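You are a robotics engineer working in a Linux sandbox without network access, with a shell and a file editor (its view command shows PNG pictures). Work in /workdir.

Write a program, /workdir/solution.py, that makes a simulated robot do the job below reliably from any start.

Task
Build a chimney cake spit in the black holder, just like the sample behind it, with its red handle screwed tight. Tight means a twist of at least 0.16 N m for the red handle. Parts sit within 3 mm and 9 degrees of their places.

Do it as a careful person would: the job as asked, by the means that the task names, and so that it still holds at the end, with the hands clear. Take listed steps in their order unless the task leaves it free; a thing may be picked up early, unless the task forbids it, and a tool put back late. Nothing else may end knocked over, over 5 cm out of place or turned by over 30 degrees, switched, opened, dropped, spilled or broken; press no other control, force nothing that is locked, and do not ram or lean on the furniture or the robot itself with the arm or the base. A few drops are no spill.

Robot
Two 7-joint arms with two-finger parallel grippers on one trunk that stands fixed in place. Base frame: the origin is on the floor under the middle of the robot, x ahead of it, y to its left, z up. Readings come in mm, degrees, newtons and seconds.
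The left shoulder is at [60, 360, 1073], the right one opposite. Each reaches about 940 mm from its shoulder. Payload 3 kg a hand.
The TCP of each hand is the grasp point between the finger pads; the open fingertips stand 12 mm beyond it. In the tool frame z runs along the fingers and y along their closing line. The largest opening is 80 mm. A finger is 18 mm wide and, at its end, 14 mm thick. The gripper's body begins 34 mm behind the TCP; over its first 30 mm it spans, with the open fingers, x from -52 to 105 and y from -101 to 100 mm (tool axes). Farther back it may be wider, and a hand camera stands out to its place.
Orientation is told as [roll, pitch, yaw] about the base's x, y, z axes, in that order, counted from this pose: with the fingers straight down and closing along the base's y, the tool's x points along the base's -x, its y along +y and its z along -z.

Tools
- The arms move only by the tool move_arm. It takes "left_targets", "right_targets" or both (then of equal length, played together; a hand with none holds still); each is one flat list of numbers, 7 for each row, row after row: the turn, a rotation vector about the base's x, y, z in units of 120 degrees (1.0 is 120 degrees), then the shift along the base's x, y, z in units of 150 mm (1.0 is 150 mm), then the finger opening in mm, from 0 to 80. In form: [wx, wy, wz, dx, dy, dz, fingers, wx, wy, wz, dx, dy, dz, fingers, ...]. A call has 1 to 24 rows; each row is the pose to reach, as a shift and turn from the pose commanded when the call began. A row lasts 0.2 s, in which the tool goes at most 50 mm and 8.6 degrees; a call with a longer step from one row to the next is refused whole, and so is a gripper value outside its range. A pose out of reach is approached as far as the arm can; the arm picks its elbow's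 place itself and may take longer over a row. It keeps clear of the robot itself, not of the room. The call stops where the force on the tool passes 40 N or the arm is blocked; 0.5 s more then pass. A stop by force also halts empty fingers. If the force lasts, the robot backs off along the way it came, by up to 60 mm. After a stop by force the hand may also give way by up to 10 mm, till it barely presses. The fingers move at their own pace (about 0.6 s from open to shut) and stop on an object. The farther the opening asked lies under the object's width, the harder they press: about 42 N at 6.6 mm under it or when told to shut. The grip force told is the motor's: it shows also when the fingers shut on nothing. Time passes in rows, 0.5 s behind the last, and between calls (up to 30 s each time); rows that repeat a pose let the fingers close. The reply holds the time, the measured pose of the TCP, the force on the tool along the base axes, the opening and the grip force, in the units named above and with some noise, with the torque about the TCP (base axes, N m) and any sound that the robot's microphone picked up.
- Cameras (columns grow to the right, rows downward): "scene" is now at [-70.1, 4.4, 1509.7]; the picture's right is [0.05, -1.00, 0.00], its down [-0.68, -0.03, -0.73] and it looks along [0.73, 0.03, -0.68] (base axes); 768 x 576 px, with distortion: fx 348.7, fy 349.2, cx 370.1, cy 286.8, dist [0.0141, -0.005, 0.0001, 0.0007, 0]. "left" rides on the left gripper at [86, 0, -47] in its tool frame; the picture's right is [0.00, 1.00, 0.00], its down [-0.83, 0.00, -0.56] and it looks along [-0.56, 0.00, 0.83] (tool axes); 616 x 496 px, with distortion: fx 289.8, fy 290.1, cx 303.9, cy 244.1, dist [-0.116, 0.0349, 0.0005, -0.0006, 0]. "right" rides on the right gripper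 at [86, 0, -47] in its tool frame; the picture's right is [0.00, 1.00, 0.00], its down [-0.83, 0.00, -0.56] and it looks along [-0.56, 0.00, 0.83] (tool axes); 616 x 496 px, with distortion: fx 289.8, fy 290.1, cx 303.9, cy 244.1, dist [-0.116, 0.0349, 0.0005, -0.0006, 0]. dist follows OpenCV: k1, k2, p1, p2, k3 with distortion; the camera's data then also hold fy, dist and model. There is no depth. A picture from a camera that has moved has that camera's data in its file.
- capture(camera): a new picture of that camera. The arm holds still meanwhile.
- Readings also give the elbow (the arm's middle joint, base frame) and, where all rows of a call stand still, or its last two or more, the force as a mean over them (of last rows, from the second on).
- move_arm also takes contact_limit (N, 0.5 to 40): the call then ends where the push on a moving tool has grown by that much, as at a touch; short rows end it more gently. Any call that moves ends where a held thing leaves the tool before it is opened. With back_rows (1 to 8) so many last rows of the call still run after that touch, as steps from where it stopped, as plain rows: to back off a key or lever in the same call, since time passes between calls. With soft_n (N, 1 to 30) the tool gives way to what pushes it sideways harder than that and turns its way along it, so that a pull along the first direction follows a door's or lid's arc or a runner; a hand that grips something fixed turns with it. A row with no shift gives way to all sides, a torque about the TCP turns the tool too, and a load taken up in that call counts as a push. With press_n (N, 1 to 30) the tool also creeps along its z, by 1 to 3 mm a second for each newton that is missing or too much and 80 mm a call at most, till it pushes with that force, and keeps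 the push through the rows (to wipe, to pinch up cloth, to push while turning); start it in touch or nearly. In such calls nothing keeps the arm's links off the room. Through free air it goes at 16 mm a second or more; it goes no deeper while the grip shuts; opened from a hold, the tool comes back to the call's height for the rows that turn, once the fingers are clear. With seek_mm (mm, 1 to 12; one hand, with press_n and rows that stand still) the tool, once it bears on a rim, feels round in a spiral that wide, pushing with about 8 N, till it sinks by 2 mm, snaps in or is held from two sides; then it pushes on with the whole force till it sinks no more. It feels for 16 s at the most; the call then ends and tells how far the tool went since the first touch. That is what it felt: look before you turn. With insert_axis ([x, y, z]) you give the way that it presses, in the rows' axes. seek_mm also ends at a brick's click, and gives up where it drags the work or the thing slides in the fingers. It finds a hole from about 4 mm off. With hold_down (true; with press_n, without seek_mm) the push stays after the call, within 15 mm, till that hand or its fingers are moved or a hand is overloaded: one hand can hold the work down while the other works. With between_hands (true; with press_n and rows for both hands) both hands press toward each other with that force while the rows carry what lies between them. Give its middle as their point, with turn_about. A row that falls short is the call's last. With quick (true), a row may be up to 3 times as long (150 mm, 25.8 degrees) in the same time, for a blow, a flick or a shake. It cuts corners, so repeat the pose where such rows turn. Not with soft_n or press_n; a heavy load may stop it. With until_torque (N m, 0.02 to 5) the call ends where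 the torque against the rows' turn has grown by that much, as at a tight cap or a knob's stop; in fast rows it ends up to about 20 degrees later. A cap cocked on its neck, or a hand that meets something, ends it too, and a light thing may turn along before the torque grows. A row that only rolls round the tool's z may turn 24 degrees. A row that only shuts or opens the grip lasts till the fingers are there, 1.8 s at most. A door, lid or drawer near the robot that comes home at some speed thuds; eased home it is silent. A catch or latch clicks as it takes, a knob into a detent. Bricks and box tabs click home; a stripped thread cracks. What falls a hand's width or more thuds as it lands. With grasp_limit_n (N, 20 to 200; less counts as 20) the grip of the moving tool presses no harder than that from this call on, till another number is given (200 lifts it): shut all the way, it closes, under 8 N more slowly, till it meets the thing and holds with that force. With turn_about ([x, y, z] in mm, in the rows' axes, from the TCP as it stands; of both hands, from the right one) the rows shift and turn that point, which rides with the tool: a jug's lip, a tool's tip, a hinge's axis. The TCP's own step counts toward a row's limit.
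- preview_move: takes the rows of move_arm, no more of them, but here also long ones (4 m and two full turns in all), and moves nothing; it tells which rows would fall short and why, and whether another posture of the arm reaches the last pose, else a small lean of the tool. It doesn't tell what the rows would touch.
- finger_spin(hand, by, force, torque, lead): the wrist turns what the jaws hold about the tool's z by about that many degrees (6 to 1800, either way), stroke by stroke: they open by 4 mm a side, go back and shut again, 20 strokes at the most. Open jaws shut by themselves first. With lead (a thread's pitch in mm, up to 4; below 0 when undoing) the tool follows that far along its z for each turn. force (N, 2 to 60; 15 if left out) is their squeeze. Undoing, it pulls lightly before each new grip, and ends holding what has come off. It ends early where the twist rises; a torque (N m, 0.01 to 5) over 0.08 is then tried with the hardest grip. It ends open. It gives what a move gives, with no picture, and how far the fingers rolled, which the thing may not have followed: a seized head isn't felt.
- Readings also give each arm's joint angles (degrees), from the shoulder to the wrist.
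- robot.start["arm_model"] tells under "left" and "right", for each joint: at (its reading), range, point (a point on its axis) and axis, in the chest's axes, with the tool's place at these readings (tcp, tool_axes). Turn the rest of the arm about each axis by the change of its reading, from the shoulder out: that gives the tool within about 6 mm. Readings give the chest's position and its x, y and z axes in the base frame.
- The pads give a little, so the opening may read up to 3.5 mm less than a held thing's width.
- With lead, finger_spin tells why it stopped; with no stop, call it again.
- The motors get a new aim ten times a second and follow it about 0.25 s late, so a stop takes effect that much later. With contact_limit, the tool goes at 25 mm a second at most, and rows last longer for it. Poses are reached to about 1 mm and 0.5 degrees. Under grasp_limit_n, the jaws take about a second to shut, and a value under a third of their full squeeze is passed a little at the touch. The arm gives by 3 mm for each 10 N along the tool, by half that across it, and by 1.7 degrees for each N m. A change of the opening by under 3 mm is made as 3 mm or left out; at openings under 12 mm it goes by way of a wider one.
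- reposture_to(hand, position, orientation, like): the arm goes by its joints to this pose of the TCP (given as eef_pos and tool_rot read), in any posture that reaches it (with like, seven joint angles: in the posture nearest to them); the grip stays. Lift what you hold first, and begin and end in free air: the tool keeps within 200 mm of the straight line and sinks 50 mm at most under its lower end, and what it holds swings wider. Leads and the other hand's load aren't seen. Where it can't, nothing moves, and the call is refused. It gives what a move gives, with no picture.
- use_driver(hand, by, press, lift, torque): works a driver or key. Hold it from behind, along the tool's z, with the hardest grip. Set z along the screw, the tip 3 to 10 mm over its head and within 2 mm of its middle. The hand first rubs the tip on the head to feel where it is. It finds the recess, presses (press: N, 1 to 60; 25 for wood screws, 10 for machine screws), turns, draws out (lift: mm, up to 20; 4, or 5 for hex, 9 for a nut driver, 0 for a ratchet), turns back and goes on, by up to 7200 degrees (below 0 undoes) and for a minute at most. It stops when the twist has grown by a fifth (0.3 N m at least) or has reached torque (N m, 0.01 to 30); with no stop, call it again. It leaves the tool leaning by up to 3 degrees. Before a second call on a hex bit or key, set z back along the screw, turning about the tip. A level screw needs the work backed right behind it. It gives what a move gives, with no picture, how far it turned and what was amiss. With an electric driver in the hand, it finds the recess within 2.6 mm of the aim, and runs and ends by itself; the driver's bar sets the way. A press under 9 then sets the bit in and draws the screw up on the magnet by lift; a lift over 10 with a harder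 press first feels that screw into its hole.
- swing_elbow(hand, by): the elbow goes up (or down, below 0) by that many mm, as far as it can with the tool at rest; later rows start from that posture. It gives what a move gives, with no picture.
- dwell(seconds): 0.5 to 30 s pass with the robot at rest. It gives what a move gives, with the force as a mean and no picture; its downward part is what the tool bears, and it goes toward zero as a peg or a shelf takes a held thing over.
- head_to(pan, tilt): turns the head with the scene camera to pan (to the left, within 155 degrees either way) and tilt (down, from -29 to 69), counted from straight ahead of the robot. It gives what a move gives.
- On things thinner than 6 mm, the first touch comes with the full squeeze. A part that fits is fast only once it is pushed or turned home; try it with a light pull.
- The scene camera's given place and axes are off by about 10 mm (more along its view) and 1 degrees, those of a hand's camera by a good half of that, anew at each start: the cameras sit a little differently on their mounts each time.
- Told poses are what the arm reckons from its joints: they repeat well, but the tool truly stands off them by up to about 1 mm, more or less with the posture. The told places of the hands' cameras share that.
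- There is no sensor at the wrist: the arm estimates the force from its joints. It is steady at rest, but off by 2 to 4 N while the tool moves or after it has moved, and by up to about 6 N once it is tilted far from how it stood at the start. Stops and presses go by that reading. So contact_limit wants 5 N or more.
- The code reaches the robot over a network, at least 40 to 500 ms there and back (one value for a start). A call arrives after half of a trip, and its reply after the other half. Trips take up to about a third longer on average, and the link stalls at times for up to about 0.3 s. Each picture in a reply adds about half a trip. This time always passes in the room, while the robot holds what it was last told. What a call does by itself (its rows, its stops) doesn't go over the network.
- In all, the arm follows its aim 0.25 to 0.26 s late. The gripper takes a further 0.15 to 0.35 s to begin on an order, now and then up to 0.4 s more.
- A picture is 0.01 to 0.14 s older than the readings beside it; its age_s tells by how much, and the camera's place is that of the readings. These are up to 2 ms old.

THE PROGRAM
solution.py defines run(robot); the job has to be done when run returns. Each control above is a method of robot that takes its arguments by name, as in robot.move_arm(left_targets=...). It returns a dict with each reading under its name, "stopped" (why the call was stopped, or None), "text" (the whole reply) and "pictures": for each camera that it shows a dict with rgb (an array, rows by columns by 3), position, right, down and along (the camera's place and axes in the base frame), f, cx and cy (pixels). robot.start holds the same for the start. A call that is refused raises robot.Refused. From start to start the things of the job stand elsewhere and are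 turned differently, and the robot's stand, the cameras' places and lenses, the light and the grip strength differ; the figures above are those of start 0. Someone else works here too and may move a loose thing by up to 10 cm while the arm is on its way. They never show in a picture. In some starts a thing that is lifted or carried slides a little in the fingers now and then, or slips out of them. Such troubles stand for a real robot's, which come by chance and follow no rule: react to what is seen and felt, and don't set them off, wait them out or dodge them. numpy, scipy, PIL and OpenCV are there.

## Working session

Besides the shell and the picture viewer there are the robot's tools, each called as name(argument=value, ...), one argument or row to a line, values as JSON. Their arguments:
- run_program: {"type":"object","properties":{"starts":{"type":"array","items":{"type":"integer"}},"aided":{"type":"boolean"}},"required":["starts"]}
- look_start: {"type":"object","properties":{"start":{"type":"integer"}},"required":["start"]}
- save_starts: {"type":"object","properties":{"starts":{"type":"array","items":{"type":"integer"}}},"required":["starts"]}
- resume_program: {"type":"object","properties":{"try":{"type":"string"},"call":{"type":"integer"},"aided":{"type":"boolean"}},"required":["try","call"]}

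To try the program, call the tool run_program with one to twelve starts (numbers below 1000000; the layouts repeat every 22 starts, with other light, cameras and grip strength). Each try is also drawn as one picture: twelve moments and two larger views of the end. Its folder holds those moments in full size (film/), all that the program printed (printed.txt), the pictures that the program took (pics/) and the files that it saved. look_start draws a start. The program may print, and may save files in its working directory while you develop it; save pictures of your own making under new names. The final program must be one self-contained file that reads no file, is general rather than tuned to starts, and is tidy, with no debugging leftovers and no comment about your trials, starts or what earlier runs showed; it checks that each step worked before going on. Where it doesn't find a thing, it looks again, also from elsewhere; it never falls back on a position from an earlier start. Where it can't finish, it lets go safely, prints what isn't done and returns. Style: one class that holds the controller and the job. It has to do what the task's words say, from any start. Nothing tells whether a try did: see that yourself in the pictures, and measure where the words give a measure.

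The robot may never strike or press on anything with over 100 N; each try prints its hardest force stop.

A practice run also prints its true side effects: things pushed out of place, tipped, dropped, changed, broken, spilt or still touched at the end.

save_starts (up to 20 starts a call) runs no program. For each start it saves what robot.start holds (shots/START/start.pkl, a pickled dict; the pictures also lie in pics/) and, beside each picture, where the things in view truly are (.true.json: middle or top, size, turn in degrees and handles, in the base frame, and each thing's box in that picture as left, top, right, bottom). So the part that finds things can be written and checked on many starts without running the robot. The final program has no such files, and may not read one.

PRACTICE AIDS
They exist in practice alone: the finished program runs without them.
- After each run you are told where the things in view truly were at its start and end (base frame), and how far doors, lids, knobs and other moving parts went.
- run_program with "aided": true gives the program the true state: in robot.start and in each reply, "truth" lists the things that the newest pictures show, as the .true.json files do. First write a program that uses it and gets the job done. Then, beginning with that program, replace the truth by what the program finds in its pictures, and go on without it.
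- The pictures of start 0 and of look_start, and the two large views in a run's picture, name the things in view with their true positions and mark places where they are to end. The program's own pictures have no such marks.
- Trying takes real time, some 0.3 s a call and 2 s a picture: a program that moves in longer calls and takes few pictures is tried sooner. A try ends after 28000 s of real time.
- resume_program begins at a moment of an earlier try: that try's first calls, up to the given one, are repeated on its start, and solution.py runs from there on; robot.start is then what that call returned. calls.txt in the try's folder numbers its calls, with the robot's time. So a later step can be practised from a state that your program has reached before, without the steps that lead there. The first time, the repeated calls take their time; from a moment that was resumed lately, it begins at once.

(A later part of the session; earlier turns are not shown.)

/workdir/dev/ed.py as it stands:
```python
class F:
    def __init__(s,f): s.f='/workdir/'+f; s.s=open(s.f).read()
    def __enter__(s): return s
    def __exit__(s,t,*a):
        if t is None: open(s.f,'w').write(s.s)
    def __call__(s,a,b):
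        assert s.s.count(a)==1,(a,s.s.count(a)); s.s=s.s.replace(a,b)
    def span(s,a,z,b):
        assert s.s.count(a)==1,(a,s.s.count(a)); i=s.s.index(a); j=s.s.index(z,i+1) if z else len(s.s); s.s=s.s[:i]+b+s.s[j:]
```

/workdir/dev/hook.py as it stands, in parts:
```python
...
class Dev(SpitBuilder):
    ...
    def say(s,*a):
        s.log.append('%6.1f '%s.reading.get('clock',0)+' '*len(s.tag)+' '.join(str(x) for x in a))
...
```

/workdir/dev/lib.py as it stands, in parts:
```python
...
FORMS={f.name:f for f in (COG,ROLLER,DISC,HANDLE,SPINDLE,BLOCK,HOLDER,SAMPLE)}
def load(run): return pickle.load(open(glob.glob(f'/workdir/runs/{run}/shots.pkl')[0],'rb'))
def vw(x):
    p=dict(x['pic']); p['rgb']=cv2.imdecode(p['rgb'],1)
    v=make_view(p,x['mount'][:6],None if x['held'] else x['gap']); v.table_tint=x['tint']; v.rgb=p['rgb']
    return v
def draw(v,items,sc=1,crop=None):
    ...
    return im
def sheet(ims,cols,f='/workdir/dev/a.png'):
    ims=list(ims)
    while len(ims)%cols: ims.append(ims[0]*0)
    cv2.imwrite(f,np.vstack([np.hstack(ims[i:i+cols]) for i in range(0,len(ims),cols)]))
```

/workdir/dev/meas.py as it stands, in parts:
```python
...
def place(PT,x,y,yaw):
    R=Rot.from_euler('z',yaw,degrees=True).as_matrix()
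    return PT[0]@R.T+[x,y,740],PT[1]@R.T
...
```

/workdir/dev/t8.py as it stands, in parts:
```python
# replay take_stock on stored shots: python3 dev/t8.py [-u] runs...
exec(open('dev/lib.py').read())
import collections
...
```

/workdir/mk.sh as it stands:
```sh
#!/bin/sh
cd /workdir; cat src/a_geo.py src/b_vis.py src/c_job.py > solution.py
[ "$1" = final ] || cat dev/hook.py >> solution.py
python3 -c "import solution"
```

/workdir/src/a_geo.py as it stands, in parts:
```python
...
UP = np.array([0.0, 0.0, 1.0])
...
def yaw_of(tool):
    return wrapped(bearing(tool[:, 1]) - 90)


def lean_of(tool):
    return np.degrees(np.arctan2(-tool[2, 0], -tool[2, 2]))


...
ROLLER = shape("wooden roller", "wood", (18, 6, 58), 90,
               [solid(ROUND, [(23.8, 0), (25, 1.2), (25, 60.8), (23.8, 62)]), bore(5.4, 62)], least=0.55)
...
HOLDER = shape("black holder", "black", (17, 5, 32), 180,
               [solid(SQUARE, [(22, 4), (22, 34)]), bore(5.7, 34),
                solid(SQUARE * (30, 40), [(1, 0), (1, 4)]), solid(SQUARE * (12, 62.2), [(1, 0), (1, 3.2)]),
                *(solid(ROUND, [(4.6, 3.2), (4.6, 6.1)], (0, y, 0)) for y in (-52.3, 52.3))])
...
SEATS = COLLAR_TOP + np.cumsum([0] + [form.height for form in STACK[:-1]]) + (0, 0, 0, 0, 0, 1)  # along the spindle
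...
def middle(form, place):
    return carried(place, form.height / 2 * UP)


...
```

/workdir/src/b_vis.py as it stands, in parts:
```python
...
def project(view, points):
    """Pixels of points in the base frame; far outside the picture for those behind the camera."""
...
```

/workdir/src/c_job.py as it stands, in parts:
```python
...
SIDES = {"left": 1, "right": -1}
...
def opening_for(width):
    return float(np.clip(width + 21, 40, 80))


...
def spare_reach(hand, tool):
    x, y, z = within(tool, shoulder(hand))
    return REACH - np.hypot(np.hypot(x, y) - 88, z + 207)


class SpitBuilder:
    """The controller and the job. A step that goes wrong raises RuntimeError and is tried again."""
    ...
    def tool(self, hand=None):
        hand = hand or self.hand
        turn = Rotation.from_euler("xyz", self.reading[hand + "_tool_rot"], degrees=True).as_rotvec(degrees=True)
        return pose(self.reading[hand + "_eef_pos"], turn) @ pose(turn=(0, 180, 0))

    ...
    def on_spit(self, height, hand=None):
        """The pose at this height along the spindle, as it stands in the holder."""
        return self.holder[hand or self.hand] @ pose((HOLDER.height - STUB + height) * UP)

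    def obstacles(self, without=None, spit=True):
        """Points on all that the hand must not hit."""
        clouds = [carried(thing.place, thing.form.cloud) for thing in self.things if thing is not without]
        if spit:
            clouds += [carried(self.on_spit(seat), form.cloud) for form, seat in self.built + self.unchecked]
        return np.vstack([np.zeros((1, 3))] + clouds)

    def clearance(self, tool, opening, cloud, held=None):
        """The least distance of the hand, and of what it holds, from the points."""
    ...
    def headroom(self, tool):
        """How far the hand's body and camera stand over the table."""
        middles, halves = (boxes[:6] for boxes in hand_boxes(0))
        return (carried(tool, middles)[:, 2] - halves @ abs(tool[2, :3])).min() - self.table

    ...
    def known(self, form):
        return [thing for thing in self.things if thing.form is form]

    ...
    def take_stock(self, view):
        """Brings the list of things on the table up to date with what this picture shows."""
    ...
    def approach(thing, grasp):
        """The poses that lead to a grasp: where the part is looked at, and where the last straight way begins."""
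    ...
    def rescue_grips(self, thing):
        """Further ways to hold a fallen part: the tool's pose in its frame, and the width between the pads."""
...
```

run_program(
  starts=[10,11,12,13],
  aided=true,
)

```text
start 10: the program ran to its end; ended at 848 s after 373 calls; force stops 0; side effects: spit cog was dropped, not set down; spit roller was dropped, not set down; spit guard was dropped, not set down; spit guard was dropped, not set down; spit handle was dropped, not set down; picture: runs/023_start10/film.png
truly, at the start (base frame, mm): square spindle middle [933.0, -106.0, 852.0], turned -95.0 degrees; brass cog middle [622.0, 127.0, 749.0], turned -85.0 degrees; wooden roller middle [709.0, 66.0, 771.0], turned -77.0 degrees; guard disc middle [708.0, -171.0, 747.0], turned -54.0 degrees; wooden roller middle [773.0, 324.0, 771.0], turned -136.0 degrees; guard disc middle [626.0, 228.0, 747.0], turned -74.0 degrees; red handle middle [662.0, -313.0, 777.0], turned -88.0 degrees; sample spit middle [948.0, 212.0, 886.0], turned -79.0 degrees
truly, at the end (base frame, mm): square spindle middle [770.0, 0.0, 856.0], turned -90.0 degrees; brass cog middle [770.0, 0.0, 788.0], turned 1.0 degrees; wooden roller middle [770.0, 0.0, 828.0], turned -86.0 degrees; guard disc middle [770.0, 0.0, 942.0], turned 89.0 degrees; wooden roller middle [770.0, 0.0, 904.0], turned -178.0 degrees; guard disc middle [770.0, 0.0, 866.0], turned -89.0 degrees; red handle middle [770.0, 0.0, 987.0], turned -170.0 degrees
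163.7 text ['heard: thud']
163.7 FORCED brass cog [ 707. -31. 1024.] [([708, -30, 749], 0)]
290.8 FORCED wooden roller [ 769. 0. 1042.] [([770, 0, 828], 0), ([773, 324, 771], 0)]
330.0 FORCED guard disc [ 770. -0. 1016.] [([708, -171, 747], 0), ([770, 0, 866], 0)]
367.4 FORCED wooden roller [768. 304. 852.] [([770, 0, 828], 0), ([766, 302, 771], 0)]
479.3 text ['heard: thud']
479.3 FORCED guard disc [ 730. -20. 1017.] [([716, -24, 747], 180), ([770, 1, 866], 0)]
517.8 fallen plan_rescue right cost 17.3 [714.5 -23.1 757.8] y20 l28 turn 0
...
627.0 fallen plan_rescue right cost 7.9 [661.4 -83.3 757.8] y100 l28 turn 0
653.0 fallen plan right cost 5.5 [ 624.4 -314.2 757.8] y10 l34 turn 20
clock 847.4 feels 31

start 11: the program ran to its end; ended at 1305 s after 536 calls; force stops 0; side effects: spit guard was dropped, not set down; spit cog was dropped, not set down; spit roller was dropped, not set down; picture: runs/023_start11/film.png
truly, at the start (base frame, mm): square spindle middle [807.0, -161.0, 852.0], turned -77.0 degrees; brass cog middle [647.0, 171.0, 749.0], turned -99.0 degrees; wooden roller middle [822.0, 186.0, 771.0], turned -85.0 degrees; guard disc middle [648.0, -33.0, 747.0], turned -28.0 degrees; wooden roller middle [943.0, 232.0, 771.0], turned -105.0 degrees; guard disc middle [723.0, 221.0, 747.0], turned -92.0 degrees; red handle middle [611.0, -165.0, 777.0], turned -63.0 degrees; spindle block middle [807.0, -161.0, 755.0], turned -77.0 degrees
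truly, at the end (base frame, mm): square spindle middle [770.0, 0.0, 856.0], turned -87.0 degrees; brass cog middle [771.0, 0.0, 788.0], turned -87.0 degrees; wooden roller middle [914.0, 121.0, 765.0], turned 159.0 degrees; guard disc middle [634.0, -81.0, 747.0], turned -23.0 degrees; wooden roller middle [771.0, -1.0, 828.0], turned -87.0 degrees; guard disc middle [771.0, 0.0, 866.0], turned -87.0 degrees; red handle middle [611.0, -165.0, 777.0], turned -63.0 degrees
151.0 take failed brass cog
178.7 text ['heard: thud']
178.7 FORCED brass cog [630. 79. 882.] [([632, 79, 749], 0)]
291.9 FORCED wooden roller [803. 161. 872.] [([821, 57, 765], 90), ([943, 232, 771], 0)]
394.8 ERROR the held thing left the tool in install:guard disc pick>take
443.3 text ['heard: thud']
443.3 FORCED guard disc [717. 142. 899.] [([821, 57, 765], 90), ([648, -33, 747], 0), ([718, 141, 747], 0)]
524.4 fallen plan_rescue left cost 25.3 [818.2 72.5 764.9] y-77 l15 turn 0
...
1293.0 ERROR no wooden roller is to be seen within reach in install:wooden roller pick
1304.3 GAVE UP [('woode', [914.0, 121.0, 765.0], 90)]
clock 1304.3 feels 26

start 12: the program ran to its end; ended at 889 s after 399 calls; force stops 0; side effects: spit cog was dropped, not set down; spit handle was dropped, not set down; spit guard was dropped, not set down; spit guard was dropped, not set down; picture: runs/023_start12/film.png
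truly, at the start (base frame, mm): square spindle middle [916.0, -135.0, 852.0], turned -92.0 degrees; brass cog middle [701.0, 180.0, 749.0], turned -83.0 degrees; wooden roller middle [822.0, 164.0, 771.0], turned -98.0 degrees; guard disc middle [787.0, -141.0, 747.0], turned -65.0 degrees; wooden roller middle [769.0, 277.0, 771.0], turned -90.0 degrees; guard disc middle [694.0, 257.0, 747.0], turned -84.0 degrees; red handle middle [724.0, -303.0, 777.0], turned -84.0 degrees
truly, at the end (base frame, mm): square spindle middle [770.0, 0.0, 856.0], turned -92.0 degrees; brass cog middle [770.0, 0.0, 788.0], turned -92.0 degrees; wooden roller middle [769.0, 1.0, 904.0], turned -92.0 degrees; guard disc middle [769.0, 1.0, 942.0], turned -91.0 degrees; wooden roller middle [769.0, 0.0, 828.0], turned -93.0 degrees; guard disc middle [770.0, 0.0, 866.0], turned -91.0 degrees; red handle middle [770.0, 0.0, 987.0], turned -62.0 degrees
156.4 take failed brass cog
176.8 text ['heard: thud']
176.8 FORCED brass cog [672. 109. 902.] [([673, 108, 749], 0)]
293.1 FORCED wooden roller [763. 259. 853.] [([822, 164, 771], 0), ([771, 282, 771], 0)]
405.5 text ['heard: thud']
405.5 FORCED guard disc [698. 171. 892.] [([787, -141, 747], 0), ([699, 171, 747], 0)]
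511.9 text ['heard: thud']
511.9 FORCED wooden roller [822. 165. 910.] [([823, 164, 771], 0), ([770, 0, 828], 0)]
...
717.0 text ['heard: thud']
717.0 FORCED red handle [ 711. -110. 989.] [([712, -109, 777], 0)]
clock 888.7 feels 39

start 13: the program ran to its end; ended at 839 s after 428 calls; force stops 0; side effects: spit handle was dropped, not set down; spit guard was dropped, not set down; picture: runs/023_start13/film.png
truly, at the start (base frame, mm): square spindle middle [869.0, -150.0, 852.0], turned -79.0 degrees; brass cog middle [608.0, 70.0, 749.0], turned -71.0 degrees; wooden roller middle [806.0, 168.0, 771.0], turned -93.0 degrees; guard disc middle [670.0, -162.0, 747.0], turned -51.0 degrees; wooden roller middle [713.0, 282.0, 771.0], turned -100.0 degrees; guard disc middle [685.0, 195.0, 747.0], turned -66.0 degrees; red handle middle [695.0, -249.0, 777.0], turned -130.0 degrees; spindle block middle [869.0, -150.0, 755.0], turned -79.0 degrees
truly, at the end (base frame, mm): brass cog middle [770.0, 0.0, 788.0], turned -91.0 degrees; wooden roller middle [770.0, 0.0, 904.0], turned -91.0 degrees; guard disc middle [770.0, 0.0, 942.0], turned -1.0 degrees; wooden roller middle [770.0, 0.0, 828.0], turned 179.0 degrees; guard disc middle [770.0, 0.0, 866.0], turned -91.0 degrees; red handle middle [770.0, 0.0, 987.0], turned -6.0 degrees
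139.3 take failed brass cog
155.3 FORCED brass cog [674. 10. 845.] [([674, 10, 749], 0)]
189.0 fallen plan_rescue left cost 9.4 [673.9 9.7 759.1] y-1 l28 turn 0
195.1 take failed brass cog
221.6 slid 0.22 0.51 0.51 slide [ 1.1 0. -2.8] [-0. -0. -0.] bras at [ 768.3 -1.1 1003.9] err [-0.7 -1.2 2.9] yaw 0 tilt 0/0 NOM [ 1.2 -0.8 0.7] yaw 0 tilt 0/0
272.9 FORCED wooden roller [711. 246. 871.] [([806, 168, 771], 0), ([706, 229, 773], 5)]
373.5 text ['heard: thud']
373.5 FORCED guard disc [690. 150. 870.] [([670, -162, 747], 0), ([691, 150, 747], 0)]
...
644.8 FORCED red handle [ 705. -82. 1004.] [([672, -103, 755], 90)]
663.6 fallen plan left cost 9.2 [ 666.9 -105.4 759.1] y-159 l34 turn 340
clock 838.5 feels 39
```

```bash
cd /workdir && for s in 10 11 12 13; do echo == $s; grep '!!' runs/023_start$s/log.txt | grep -v thud | tail -n +6 | tr -s ' ' | cut -c1-170 | head -12; done; awk '$1>=520 && $1<590' runs/023_start11/log.txt | tr -s ' '| cut -c1-170 | head -50
```

```text
== 10
 517.8 !! fallen plan_rescue right cost 17.3 [714.5 -23.1 757.8] y20 l28 turn 0
 604.8 !! FORCED red handle [ 692. -125. 980.] [([662, -84, 755], 90)]
 627.0 !! fallen plan_rescue right cost 7.9 [661.4 -83.3 757.8] y100 l28 turn 0
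 653.0 !! fallen plan right cost 5.5 [ 624.4 -314.2 757.8] y10 l34 turn 20
== 11
 524.4 !! fallen plan_rescue left cost 25.3 [818.2 72.5 764.9] y-77 l15 turn 0
 546.9 !! ERROR the held thing left the tool in install:wooden roller pick>set_down>travel
 573.0 !! fallen plan right cost 11.8 [703.7 82.2 764.9] y132 l42 turn 0
 602.6 !! FORCED wooden roller [661. 25. 979.] [([914, 121, 765], 90), ([771, -1, 828], 0)]
 708.1 !! ERROR no wooden roller is to be seen within reach in install:wooden roller pick
 801.5 !! ERROR no wooden roller is to be seen within reach in install:wooden roller pick
 899.4 !! ERROR no wooden roller is to be seen within reach in install:wooden roller pick
 997.6 !! ERROR no wooden roller is to be seen within reach in install:wooden roller pick
1094.0 !! ERROR no wooden roller is to be seen within reach in install:wooden roller pick
1195.1 !! ERROR no wooden roller is to be seen within reach in install:wooden roller pick
1293.0 !! ERROR no wooden roller is to be seen within reach in install:wooden roller pick
1304.3 !! GAVE UP [('woode', [914.0, 121.0, 765.0], 90)]
== 12
 623.6 !! FORCED guard disc [ 717. -145. 906.] [([718, -143, 747], 0), ([770, -1, 866], 0)]
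 717.0 !! FORCED red handle [ 711. -110. 989.] [([712, -109, 777], 0)]
== 13
 272.9 !! FORCED wooden roller [711. 246. 871.] [([806, 168, 771], 0), ([706, 229, 773], 5)]
 373.5 !! FORCED guard disc [690. 150. 870.] [([670, -162, 747], 0), ([691, 150, 747], 0)]
 468.6 !! FORCED wooden roller [796. 156. 858.] [([781, 153, 771], 0), ([770, 0, 828], 0)]
 563.5 !! FORCED guard disc [636. -82. 919.] [([637, -84, 747], 0), ([771, -1, 866], 0)]
 612.4 !! slid 0.22 0.56 0.56 slide [ 0.1 0. -2.2] [ 0. -0. 0.] guar at [ 769.2 -1.2 1004.5] err [-0.8 -0.2 2.5] yaw 1 tilt 0/0 NOM [-0. 0.2 0.5] yaw 1 tilt 0/0
 644.8 !! FORCED red handle [ 705. -82. 1004.] [([672, -103, 755], 90)]
 663.6 !! fallen plan left cost 9.2 [ 666.9 -105.4 759.1] y-159 l34 turn 340
 520.2 -> install False
 520.2 install left guard disc 110.00 3
 520.2 lift_over left guard disc 110.00
 520.2 travel left [711.8 29.4 956.8] y-27 l25
 521.7 pic 64 [ 18 30 9 104 -9 23 6]
 521.7 -> seat guard disc 1.30 0.56 1.0
 521.7 -> install True
 521.7 install left wooden roller 124.00 0
 521.7 pick left wooden roller 124.00
 521.7 survey left left
 521.7 travel left [ 610. 160. 1059.9] y0 l8
 524.4 pic 65 [ 17 3 3 118 -4 51 23]
 524.4 stock hold[770 0] spit[1019 60] bloc[ 808 -161] hand[ 611 -165] roll_[822 57] disc[648 -33]
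 524.4 plan left wooden roller 124.00
 524.4 no plan
 524.4 plan_rescue left wooden roller
 524.4 !! fallen plan_rescue left cost 25.3 [818.2 72.5 764.9] y-77 l15 turn 0
 524.4 take left rec
 524.4 travel left [818.2 72.5 864.9] y-77 l15
 533.1 close_look left wooden roller
 533.1 pic 66 [ 8 62 18 57 -3 55 -59]
 533.1 stock hold[770 0] spit[1019 60] bloc[ 808 -161] hand[ 611 -165] roll_[821 57] disc[647 -34]
 533.1 -> wood at [827.6 27. 764.9] err [-0.2 0.3 -0.1] yaw -0 tilt 90/90
 538.0 grasp left wooden roller rec
 538.0 feel left [817.4 72.4 764.9] y-77 l15
 540.7 -> feel 0.00
 543.0 -> grasp True
 544.9 -> took wooden roller
 544.9 set_down left [629.1 279.6 764.9] y-107 l90
 544.9 travel left [615.8 235.4 814.7] y73 l15
 546.9 stop stopped in row 6 (left hand): the held thing left the tool; the commanded pose is now the measured one [760.5 117.6 818.3] y-35 l15 [-0.4, -0.1, -0.1] [0.08, 
 546.9 !! ERROR the held thing left the tool in install:wooden roller pick>set_down>travel
 546.9 let_go_safely left
 548.2 install left wooden roller 124.00 1
 548.2 lift_over left wooden roller 124.00
 548.2 travel left [711.8 29.4 994.8] y-27 l25
 554.1 pic 67 [ 26 26 1 103 -1 26 0]
 554.1 travel left [705.4 -9.4 994.8] y8 l25
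 556.8 pic 68 [ 46 31 -17 94 -13 37 50]
 556.8 travel left [739.3 57.5 994.8] y-62 l25
 560.3 pic 69 [ 5 31 20 94 10 37 -48]
 560.3 not on spit wooden roller None 0.04 0.083333336
 560.3 take_off_taper left wooden roller 124.00
 560.3 lift_over left wooden roller 194
 560.3 travel left [ 711.8 29.4 1064.8] y-27 l25
 563.1 pic 70 [ 22 21 5 100 -3 34 2]
 563.1 travel left [ 705.4 -9.4 1064.8] y8 l25
 565.9 pic 71 [ 38 26 -7 90 -18 46 50]
 565.9 travel left [ 739.3 57.5 1064.8] y-62 l25
 569.5 pic 72 [ 5 27 20 90 10 45 -47]
```

```bash
cd /workdir && awk '$1>=603 && $1<710' runs/023_start11/log.txt | grep -E 'stock|pic' | tr -s ' '| cut -c1-170 | tail -18; cat >> dev/lib.py <<'E'
def replay(run,upto,upset=True,first=None):
    b=SpitBuilder.__new__(SpitBuilder); b.things=[]; b.upset=False; b.unchecked=[]; b.held=None; S=load(run)
    for i,x in enumerate(S[:upto+1]):
        if x['tag'][-1].split(':')[0] not in('survey','close_look') or 14<i<(first or upto-2) or i<7: continue
        b.upset=upset and i>14
        v=vw(x); b.hand=x['hand']; b.holder=x['holder']; b.table=x['table']; b.built=[(FORMS[n],z) for n,z in x['built']]
        if not b.things: b.things=[Record(form=HOLDER,place=b.holder['left'],view=None)]
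        b.take_stock(v)
    return b,v
E
cat > dev/t9.py <<'E'
exec(open('dev/lib.py').read())
b,v=replay('023_start11',85,first=82)
for t in b.things: print(t.form.name,middle(t.form,t.place),t.place[:3,2])
t=b.known(ROLLER)[0]; cloud=b.obstacles(t)
for hand in SIDES:
  for g,w in b.rescue_grips(t):
    G=t.place@g
    r=min(spare_reach(hand,p) for p in [G,*b.approach(t,G)])
    if r>-5: print(hand,w,round(yaw_of(G)),round(lean_of(G)),round(r),round(b.headroom(G)),round(b.clearance(G,opening_for(w),cloud)))
im=draw(v,[(t.form,t.place) for t in b.things],2)
for u in project(v,cloud): cv2.circle(im,(int(u[0]*2),int(u[1]*2)),1,(0,0,255))
cv2.imwrite('dev/a.png',im[300:,200:1100])
E
python3 dev/t9.py
```

```text
 634.1 stock hold[770 0] spit[1019 60] bloc[ 807 -161] hand[ 611 -165] disc[633 -81]
 640.6 pic 82 [ 35 3 -15 118 -2 51 21]
 640.6 stock hold[770 0] spit[1019 60] bloc[ 807 -161] hand[ 611 -165] roll_[910 120] disc[633 -81]
 647.9 pic 83 [ 22 6 -21 114 7 53 -27]
 647.9 stock hold[770 0] spit[1019 60] bloc[ 806 -161] hand[ 610 -165] roll_[910 120] disc[633 -80]
 658.2 pic 84 [ 15 3 6 118 -4 51 23]
 658.2 stock hold[770 0] spit[1019 60] bloc[ 808 -161] hand[ 610 -165] roll_[916 122] disc[635 -81]
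 665.4 pic 85 [ 3 6 -1 115 4 52 -25]
 665.4 stock hold[770 0] spit[1019 60] bloc[ 807 -161] hand[ 610 -165] roll_[915 121] disc[635 -81]
 673.7 pic 86 [-21 8 55 115 -16 57 73]
 673.7 stock hold[770 0] spit[1019 60] bloc[ 806 -161] hand[ 611 -166] roll_[915 123] disc[633 -81]
 683.3 pic 87 [ 41 20 -23 98 5 56 18]
 683.3 stock hold[770 0] spit[1019 60] bloc[ 806 -161] hand[ 611 -166] roll_[915 123] disc[633 -81]
 694.3 pic 88 [ 6 5 27 115 -11 57 69]
 694.3 stock hold[770 0] spit[1019 60] bloc[ 807 -161] hand[ 611 -165] roll_[915 123] disc[634 -81]
 702.3 pic 89 [ 41 20 -22 97 6 57 18]
 702.3 stock hold[770 0] spit[1019 60] bloc[ 807 -161] hand[ 611 -165] roll_[915 123] disc[634 -81]
 708.1 !! ERROR no wooden roller is to be seen within reach in install:wooden roller pick
black holder [770.11  -0.17 756.79] [0. 0. 1.]
sample spit [1018.61   59.92  886.37] [0. 0. 1.]
spindle block [ 807.44 -161.04  754.87] [0. 0. 1.]
red handle [ 609.6  -164.99  777.37] [0. 0. 1.]
wooden roller [915.09 120.54 764.87] [-0.42 -0.91  0.  ]
guard disc [635.06 -81.27 746.87] [0. 0. 1.]
```

View /workdir/dev/a.png

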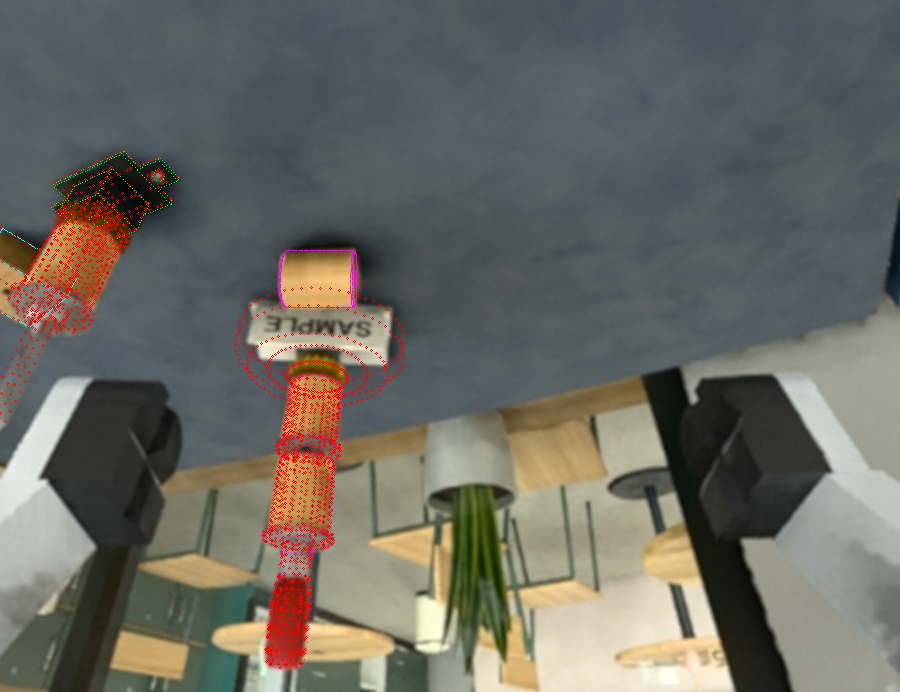

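```bash
cd /workdir && python3 - <<'E'
exec(open('dev/ed.py').read())
with F('src/c_job.py') as f:
    f('(0, 15, 28, -15, -28, -42)','(0, 15, 28, 35, -15, -28, -42, -54)')
with F('dev/hook.py') as f:
    f("DROP='123456'","DROP='0'; UPTO=1")
    f("FRAC=(0,1)","""FRAC=(0,1)
class Enough(BaseException): pass
_pick=Dev.pick
def pick(s,*a):
    if len(s.built)>=UPTO: raise Enough
    if sum('within reach' in l for l in s.log)>=1: s.say('!! GAVE UP',[(t['name'][:5],t['centre'],t['tilt']) for t in s.truth if t['tilt']]); raise Enough
    return _pick(s,*a)
Dev.pick=pick
_rel=Dev.release
def release(s):
    h=(s.tool()@s.held.in_tool)[2,3]-s.on_spit([0,*SEATS][len(s.built)])[2,3]
    if h>12: s.say('!! let go high',s.held.form.name,round(h))
    return _rel(s)
Dev.release=release""")
    f("    except Exception: d.say('!! CRASH'","    except Enough: pass\n    except Exception: d.say('!! CRASH'")
    f("if x: s.say('!! text',x)","if x: s.say('!!',*x)")
E
./mk.sh
```

```text
(no output)
```

run_program(
  starts=[14,16,17,19,20],
  aided=true,
)

```text
start 14: the program ran to its end; ended at 405 s after 87 calls; force stops 0; side effects: none; picture: runs/024_start14/film.png
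truly, at the start (base frame, mm): square spindle middle [835.0, -232.0, 852.0], turned -98.0 degrees; brass cog middle [602.0, 104.0, 749.0], turned -64.0 degrees; wooden roller middle [739.0, 190.0, 771.0], turned -67.0 degrees; guard disc middle [711.0, -207.0, 747.0], turned -47.0 degrees; wooden roller middle [837.0, 299.0, 771.0], turned -106.0 degrees; guard disc middle [654.0, 264.0, 747.0], turned -113.0 degrees; red handle middle [681.0, -292.0, 777.0], turned -109.0 degrees; spindle block middle [835.0, -232.0, 755.0], turned -98.0 degrees; sample spit middle [924.0, 8.0, 886.0], turned -114.0 degrees
truly, at the end (base frame, mm): square spindle middle [927.0, -125.0, 749.0], turned -94.0 degrees; brass cog middle [602.0, 104.0, 749.0], turned -64.0 degrees; wooden roller middle [739.0, 190.0, 771.0], turned -67.0 degrees; guard disc middle [711.0, -207.0, 747.0], turned -47.0 degrees; wooden roller middle [837.0, 299.0, 771.0], turned -106.0 degrees; guard disc middle [654.0, 264.0, 747.0], turned -113.0 degrees; red handle middle [681.0, -292.0, 777.0], turned -109.0 degrees; sample spit middle [924.0, 8.0, 886.0], turned -114.0 degrees; spindle block middle [835.0, -232.0, 755.0], turned -98.0 degrees
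105.0 FORCED square spindle [ 803. -116. 914.] [([803, -116, 847], 0)]
391.9 ERROR no square spindle is to be seen within reach in install:square spindle pick
404.3 GAVE UP [('squar', [927.0, -125.0, 749.0], 93)]
clock 404.3 feels 1

start 16: the program ran to its end; ended at 180 s after 59 calls; force stops 0; side effects: none; picture: runs/024_start16/film.png
truly, at the start (base frame, mm): square spindle middle [811.0, -175.0, 852.0], turned -62.0 degrees; brass cog middle [626.0, 87.0, 749.0], turned -36.0 degrees; wooden roller middle [777.0, 132.0, 771.0], turned -90.0 degrees; guard disc middle [690.0, -54.0, 747.0], turned -65.0 degrees; wooden roller middle [849.0, 170.0, 771.0], turned -103.0 degrees; guard disc middle [714.0, 227.0, 747.0], turned -81.0 degrees; red handle middle [826.0, -296.0, 777.0], turned -92.0 degrees; spindle block middle [811.0, -175.0, 755.0], turned -62.0 degrees
truly, at the end (base frame, mm): square spindle middle [736.0, -54.0, 760.0], turned -62.0 degrees; brass cog middle [626.0, 87.0, 749.0], turned -36.0 degrees; wooden roller middle [777.0, 132.0, 771.0], turned -90.0 degrees; guard disc middle [690.0, -54.0, 747.0], turned -65.0 degrees; wooden roller middle [849.0, 170.0, 771.0], turned -103.0 degrees; guard disc middle [714.0, 227.0, 747.0], turned -81.0 degrees; red handle middle [826.0, -296.0, 777.0], turned -92.0 degrees; spindle block middle [811.0, -175.0, 755.0], turned -62.0 degrees; sample spit middle [1052.0, 146.0, 886.0], turned -63.0 degrees
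118.5 FORCED square spindle [ 804. -155. 912.] [([810, -164, 877], 6)]
174.6 fallen plan_rescue right cost 18.3 [764.2 -91.2 758.2] y120 l15 turn 0
 179.7 !! CRASH 
    places = search(view, outline, upright_poses(form), spots)
  File "solution.py", line 474, in search
    scores = edge_scores(view, form, shifted(rest, group.mean(0)), group - group.mean(0), max(form.blur, 1.2))
  File "solution.py", line 361, in edge_scores
    found = sample(edge_map(view, blur), project(view, points + np.asarray(shifts)[:, None]))
  File "solution.py", line 321, in sample
    return cv2.remap(image, pixels.astype(np.float32), None, cv2.INTER_LINEAR)
           ~~~~~~~~~^^^^^^^^^^^^^^^^^^^^^^^^^^^^^^^^^^^^^^^^^^^^^^^^^^^^^^^^^^
cv2.error: OpenCV(4.12.0) /io/opencv/modules/imgproc/src/imgwarp.cpp:1703: error: (-215:Assertion failed) !_map1.empty() in function 'remap'


clock 179.7 feels 1

start 17: the program ran to its end; ended at 291 s after 109 calls; force stops 0; side effects: none; picture: runs/024_start17/film.png
truly, at the start (base frame, mm): square spindle middle [927.0, -168.0, 852.0], turned -113.0 degrees; brass cog middle [733.0, 164.0, 749.0], turned -53.0 degrees; wooden roller middle [716.0, 75.0, 771.0], turned -89.0 degrees; guard disc middle [637.0, -35.0, 747.0], turned -25.0 degrees; wooden roller middle [849.0, 323.0, 771.0], turned -120.0 degrees; guard disc middle [611.0, 242.0, 747.0], turned -83.0 degrees; red handle middle [650.0, -166.0, 777.0], turned -110.0 degrees; spindle block middle [927.0, -168.0, 755.0], turned -113.0 degrees; sample spit middle [918.0, 26.0, 886.0], turned -101.0 degrees
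truly, at the end (base frame, mm): square spindle middle [770.0, 0.0, 856.0], turned -180.0 degrees; brass cog middle [733.0, 164.0, 749.0], turned -53.0 degrees; wooden roller middle [652.0, 125.0, 771.0], turned -87.0 degrees; guard disc middle [637.0, -35.0, 747.0], turned -25.0 degrees; wooden roller middle [849.0, 323.0, 771.0], turned -120.0 degrees; guard disc middle [611.0, 242.0, 747.0], turned -83.0 degrees; red handle middle [650.0, -166.0, 777.0], turned -110.0 degrees; sample spit middle [918.0, 26.0, 886.0], turned -101.0 degrees; spindle block middle [927.0, -168.0, 755.0], turned -113.0 degrees
109.3 FORCED square spindle [ 848. -163. 912.] [([848, -163, 847], 0)]
142.9 take failed square spindle
142.9 fallen plan_rescue right cost 8.9 [ 844.2 -292.8 758.5] y-65 l0 turn 0
159.0 take failed square spindle
159.0 fallen plan_rescue right cost 9.3 [ 831.3 -256. 758.5] y-66 l0 turn 0
165.1 take failed square spindle
165.1 fallen plan_rescue right cost 9.6 [ 847. -291.5 758.5] y-66 l15 turn 0
183.7 ERROR the held thing left the tool in install:square spindle pick>take
201.3 fallen plan_rescue right cost 4.5 [ 797.1 -322.8 758.5] y-53 l15 turn 0
249.4 fallen plan right cost 7.0 [ 667.7 -379. 758.5] y-23 l37 turn 0
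clock 291.0 feels 8

start 19: the program ran to its end; ended at 1276 s after 192 calls; force stops 0; side effects: none; picture: runs/024_start19/film.png
truly, at the start (base frame, mm): square spindle middle [845.0, -171.0, 852.0], turned -80.0 degrees; brass cog middle [682.0, 73.0, 749.0], turned -59.0 degrees; wooden roller middle [829.0, 115.0, 771.0], turned -88.0 degrees; guard disc middle [683.0, -63.0, 747.0], turned -50.0 degrees; wooden roller middle [831.0, 208.0, 771.0], turned -155.0 degrees; guard disc middle [688.0, 238.0, 747.0], turned -110.0 degrees; red handle middle [864.0, -306.0, 777.0], turned -81.0 degrees; spindle block middle [845.0, -171.0, 755.0], turned -80.0 degrees
truly, at the end (base frame, mm): square spindle middle [770.0, 0.0, 856.0], turned -90.0 degrees; brass cog middle [682.0, 73.0, 749.0], turned -59.0 degrees; wooden roller middle [829.0, 115.0, 771.0], turned -88.0 degrees; guard disc middle [682.0, -65.0, 747.0], turned -50.0 degrees; wooden roller middle [831.0, 208.0, 771.0], turned -155.0 degrees; guard disc middle [688.0, 238.0, 747.0], turned -110.0 degrees; red handle middle [864.0, -306.0, 777.0], turned -81.0 degrees; spindle block middle [845.0, -171.0, 755.0], turned -81.0 degrees; sample spit middle [1021.0, 95.0, 886.0], turned -128.0 degrees
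120.4 FORCED square spindle [ 835. -149. 911.] [([837, -160, 877], 6)]
210.6 fallen plan right cost 7.7 [ 534.8 -252. 757.7] y90 l45 turn 0
242.2 take failed square spindle
284.2 fallen plan right cost 7.3 [ 534.7 -259. 757.7] y90 l37 turn 0
311.8 take failed square spindle
346.4 fallen plan right cost 7.7 [ 534.5 -250.3 757.7] y90 l45 turn 0
373.5 take failed square spindle
416.2 fallen plan right cost 7.7 [ 534.7 -249.2 757.7] y90 l45 turn 0
...
1187.5 ERROR the held thing left the tool in install:square spindle pick>set_down>travel
1232.0 fallen plan right cost 6.8 [ 676.9 -250.7 757.7] y43 l37 turn 0
clock 1275.4 feels 6

start 20: the program ran to its end; ended at 217 s after 76 calls; force stops 0; side effects: none; picture: runs/024_start20/film.png
truly, at the start (base frame, mm): square spindle middle [848.0, -121.0, 852.0], turned -70.0 degrees; brass cog middle [770.0, 91.0, 749.0], turned -94.0 degrees; wooden roller middle [760.0, 188.0, 771.0], turned -84.0 degrees; guard disc middle [639.0, -129.0, 747.0], turned -65.0 degrees; wooden roller middle [808.0, 299.0, 771.0], turned -129.0 degrees; guard disc middle [666.0, 122.0, 747.0], turned -100.0 degrees; red handle middle [797.0, -238.0, 777.0], turned -111.0 degrees; spindle block middle [848.0, -121.0, 755.0], turned -70.0 degrees
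truly, at the end (base frame, mm): square spindle middle [770.0, 0.0, 856.0], turned 180.0 degrees; brass cog middle [770.0, 91.0, 749.0], turned -94.0 degrees; wooden roller middle [760.0, 188.0, 771.0], turned -84.0 degrees; guard disc middle [639.0, -129.0, 747.0], turned -65.0 degrees; wooden roller middle [808.0, 299.0, 771.0], turned -129.0 degrees; guard disc middle [666.0, 122.0, 747.0], turned -100.0 degrees; red handle middle [797.0, -238.0, 777.0], turned -111.0 degrees; spindle block middle [850.0, -125.0, 755.0], turned -67.0 degrees; sample spit middle [970.0, 75.0, 886.0], turned -79.0 degrees
109.9 FORCED square spindle [795. -40. 935.] [([797, -49, 852], 4)]
164.0 fallen plan right cost 19.2 [704. -91.6 757.2] y180 l37 turn 0
clock 217.0 feels 5
```

```bash
cd /workdir && for s in 14 16 17 19; do echo == $s; grep -E 'pic |stock|close_look|moved|-> squa' runs/024_start$s/log.txt | awk '$1>112' | tr -s ' ' | sed -E 's/(hold|spit|bloc|hand|roll|cog|disc)[_^]?\[[^]]*\] ?//g; s/pic ([0-9]+).*/#\1/; s/^ *[0-9.]+ //' | head -44 | tr '\n' ' '; echo; done
```

```text
== 14
#16 #17 #18 #19 stock spin_[ 929 -123]  #20 stock spin_[ 931 -123]  #21 stock spin_[908 87]  #22 stock spin_[ 929 -125]  #23 stock spin_[ 929 -127]  #24 stock spin_[ 932 -124]  #25 stock spin_[ 930 -124]  #26 stock spin_[ 929 -126]  #27 stock spin_[ 928 -125]  #28 #29 #30 
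== 16
#16 #17 #18 #19 stock spin_[743 -54]  close_look right square spindle #20 
== 17
#16 #17 #18 #19 stock spin[ 926 -168]  close_look right square spindle #20 stock spin_[ 844 -293]  -> moved None close_look right square spindle #21 stock spin_[ 831 -256]  -> moved None close_look right square spindle #22 stock spin_[ 847 -292]  -> moved None close_look right square spindle #23 stock spin_[ 847 -291]  -> squa at [ 803. -193.4 754.9] err [-1. 0.7 0.7] yaw 0 tilt 93/93 #24 #25 #26 #27 stock spin_[ 797 -323]  close_look right square spindle #28 stock spin_[ 791 -313]  -> squa at [ 727.4 -227.7 754.9] err [-5.4 7.3 0.7] yaw -0 tilt 93/93 close_look right square spindle #29 stock spin_[ 678 -385]  -> squa at [ 579.2 -342. 754.9] err [-0.2 -0.7 0.7] yaw -0 tilt 93/93 #30 #31 
== 19
#16 #17 #18 #19 stock spin_[780 -67]  #20 stock spin_[779 -67]  #21 stock spin_[ 535 -250]  close_look right square spindle #22 stock  -> moved None #23 stock spin_[780 -67]  #24 stock spin_[ 535 -256]  close_look right square spindle #25 stock  -> moved None #26 stock spin_[779 -67]  #27 stock spin_[ 535 -248]  close_look right square spindle #28 stock  -> moved None #29 stock spin_[779 -67]  #30 stock spin_[ 535 -247]  close_look right square spindle #31 stock  -> moved None #32 stock spin_[779 -67]  #33 stock spin_[ 535 -249]  close_look right square spindle #34 stock  
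```

```bash
cd /workdir && cat > dev/t9.py <<'E'
exec(open('dev/lib.py').read())
ims=[]
for s,i in ((14,19),(16,19),(17,19),(17,20),(19,19),(19,21)):
    v=vw(load('024_start%d'%s)[i]); ims.append(cv2.resize(draw(v,[]),None,fx=.8,fy=.8,interpolation=cv2.INTER_AREA))
sheet(ims,3)
E
python3 dev/t9.py
```

```text
(no output)
```

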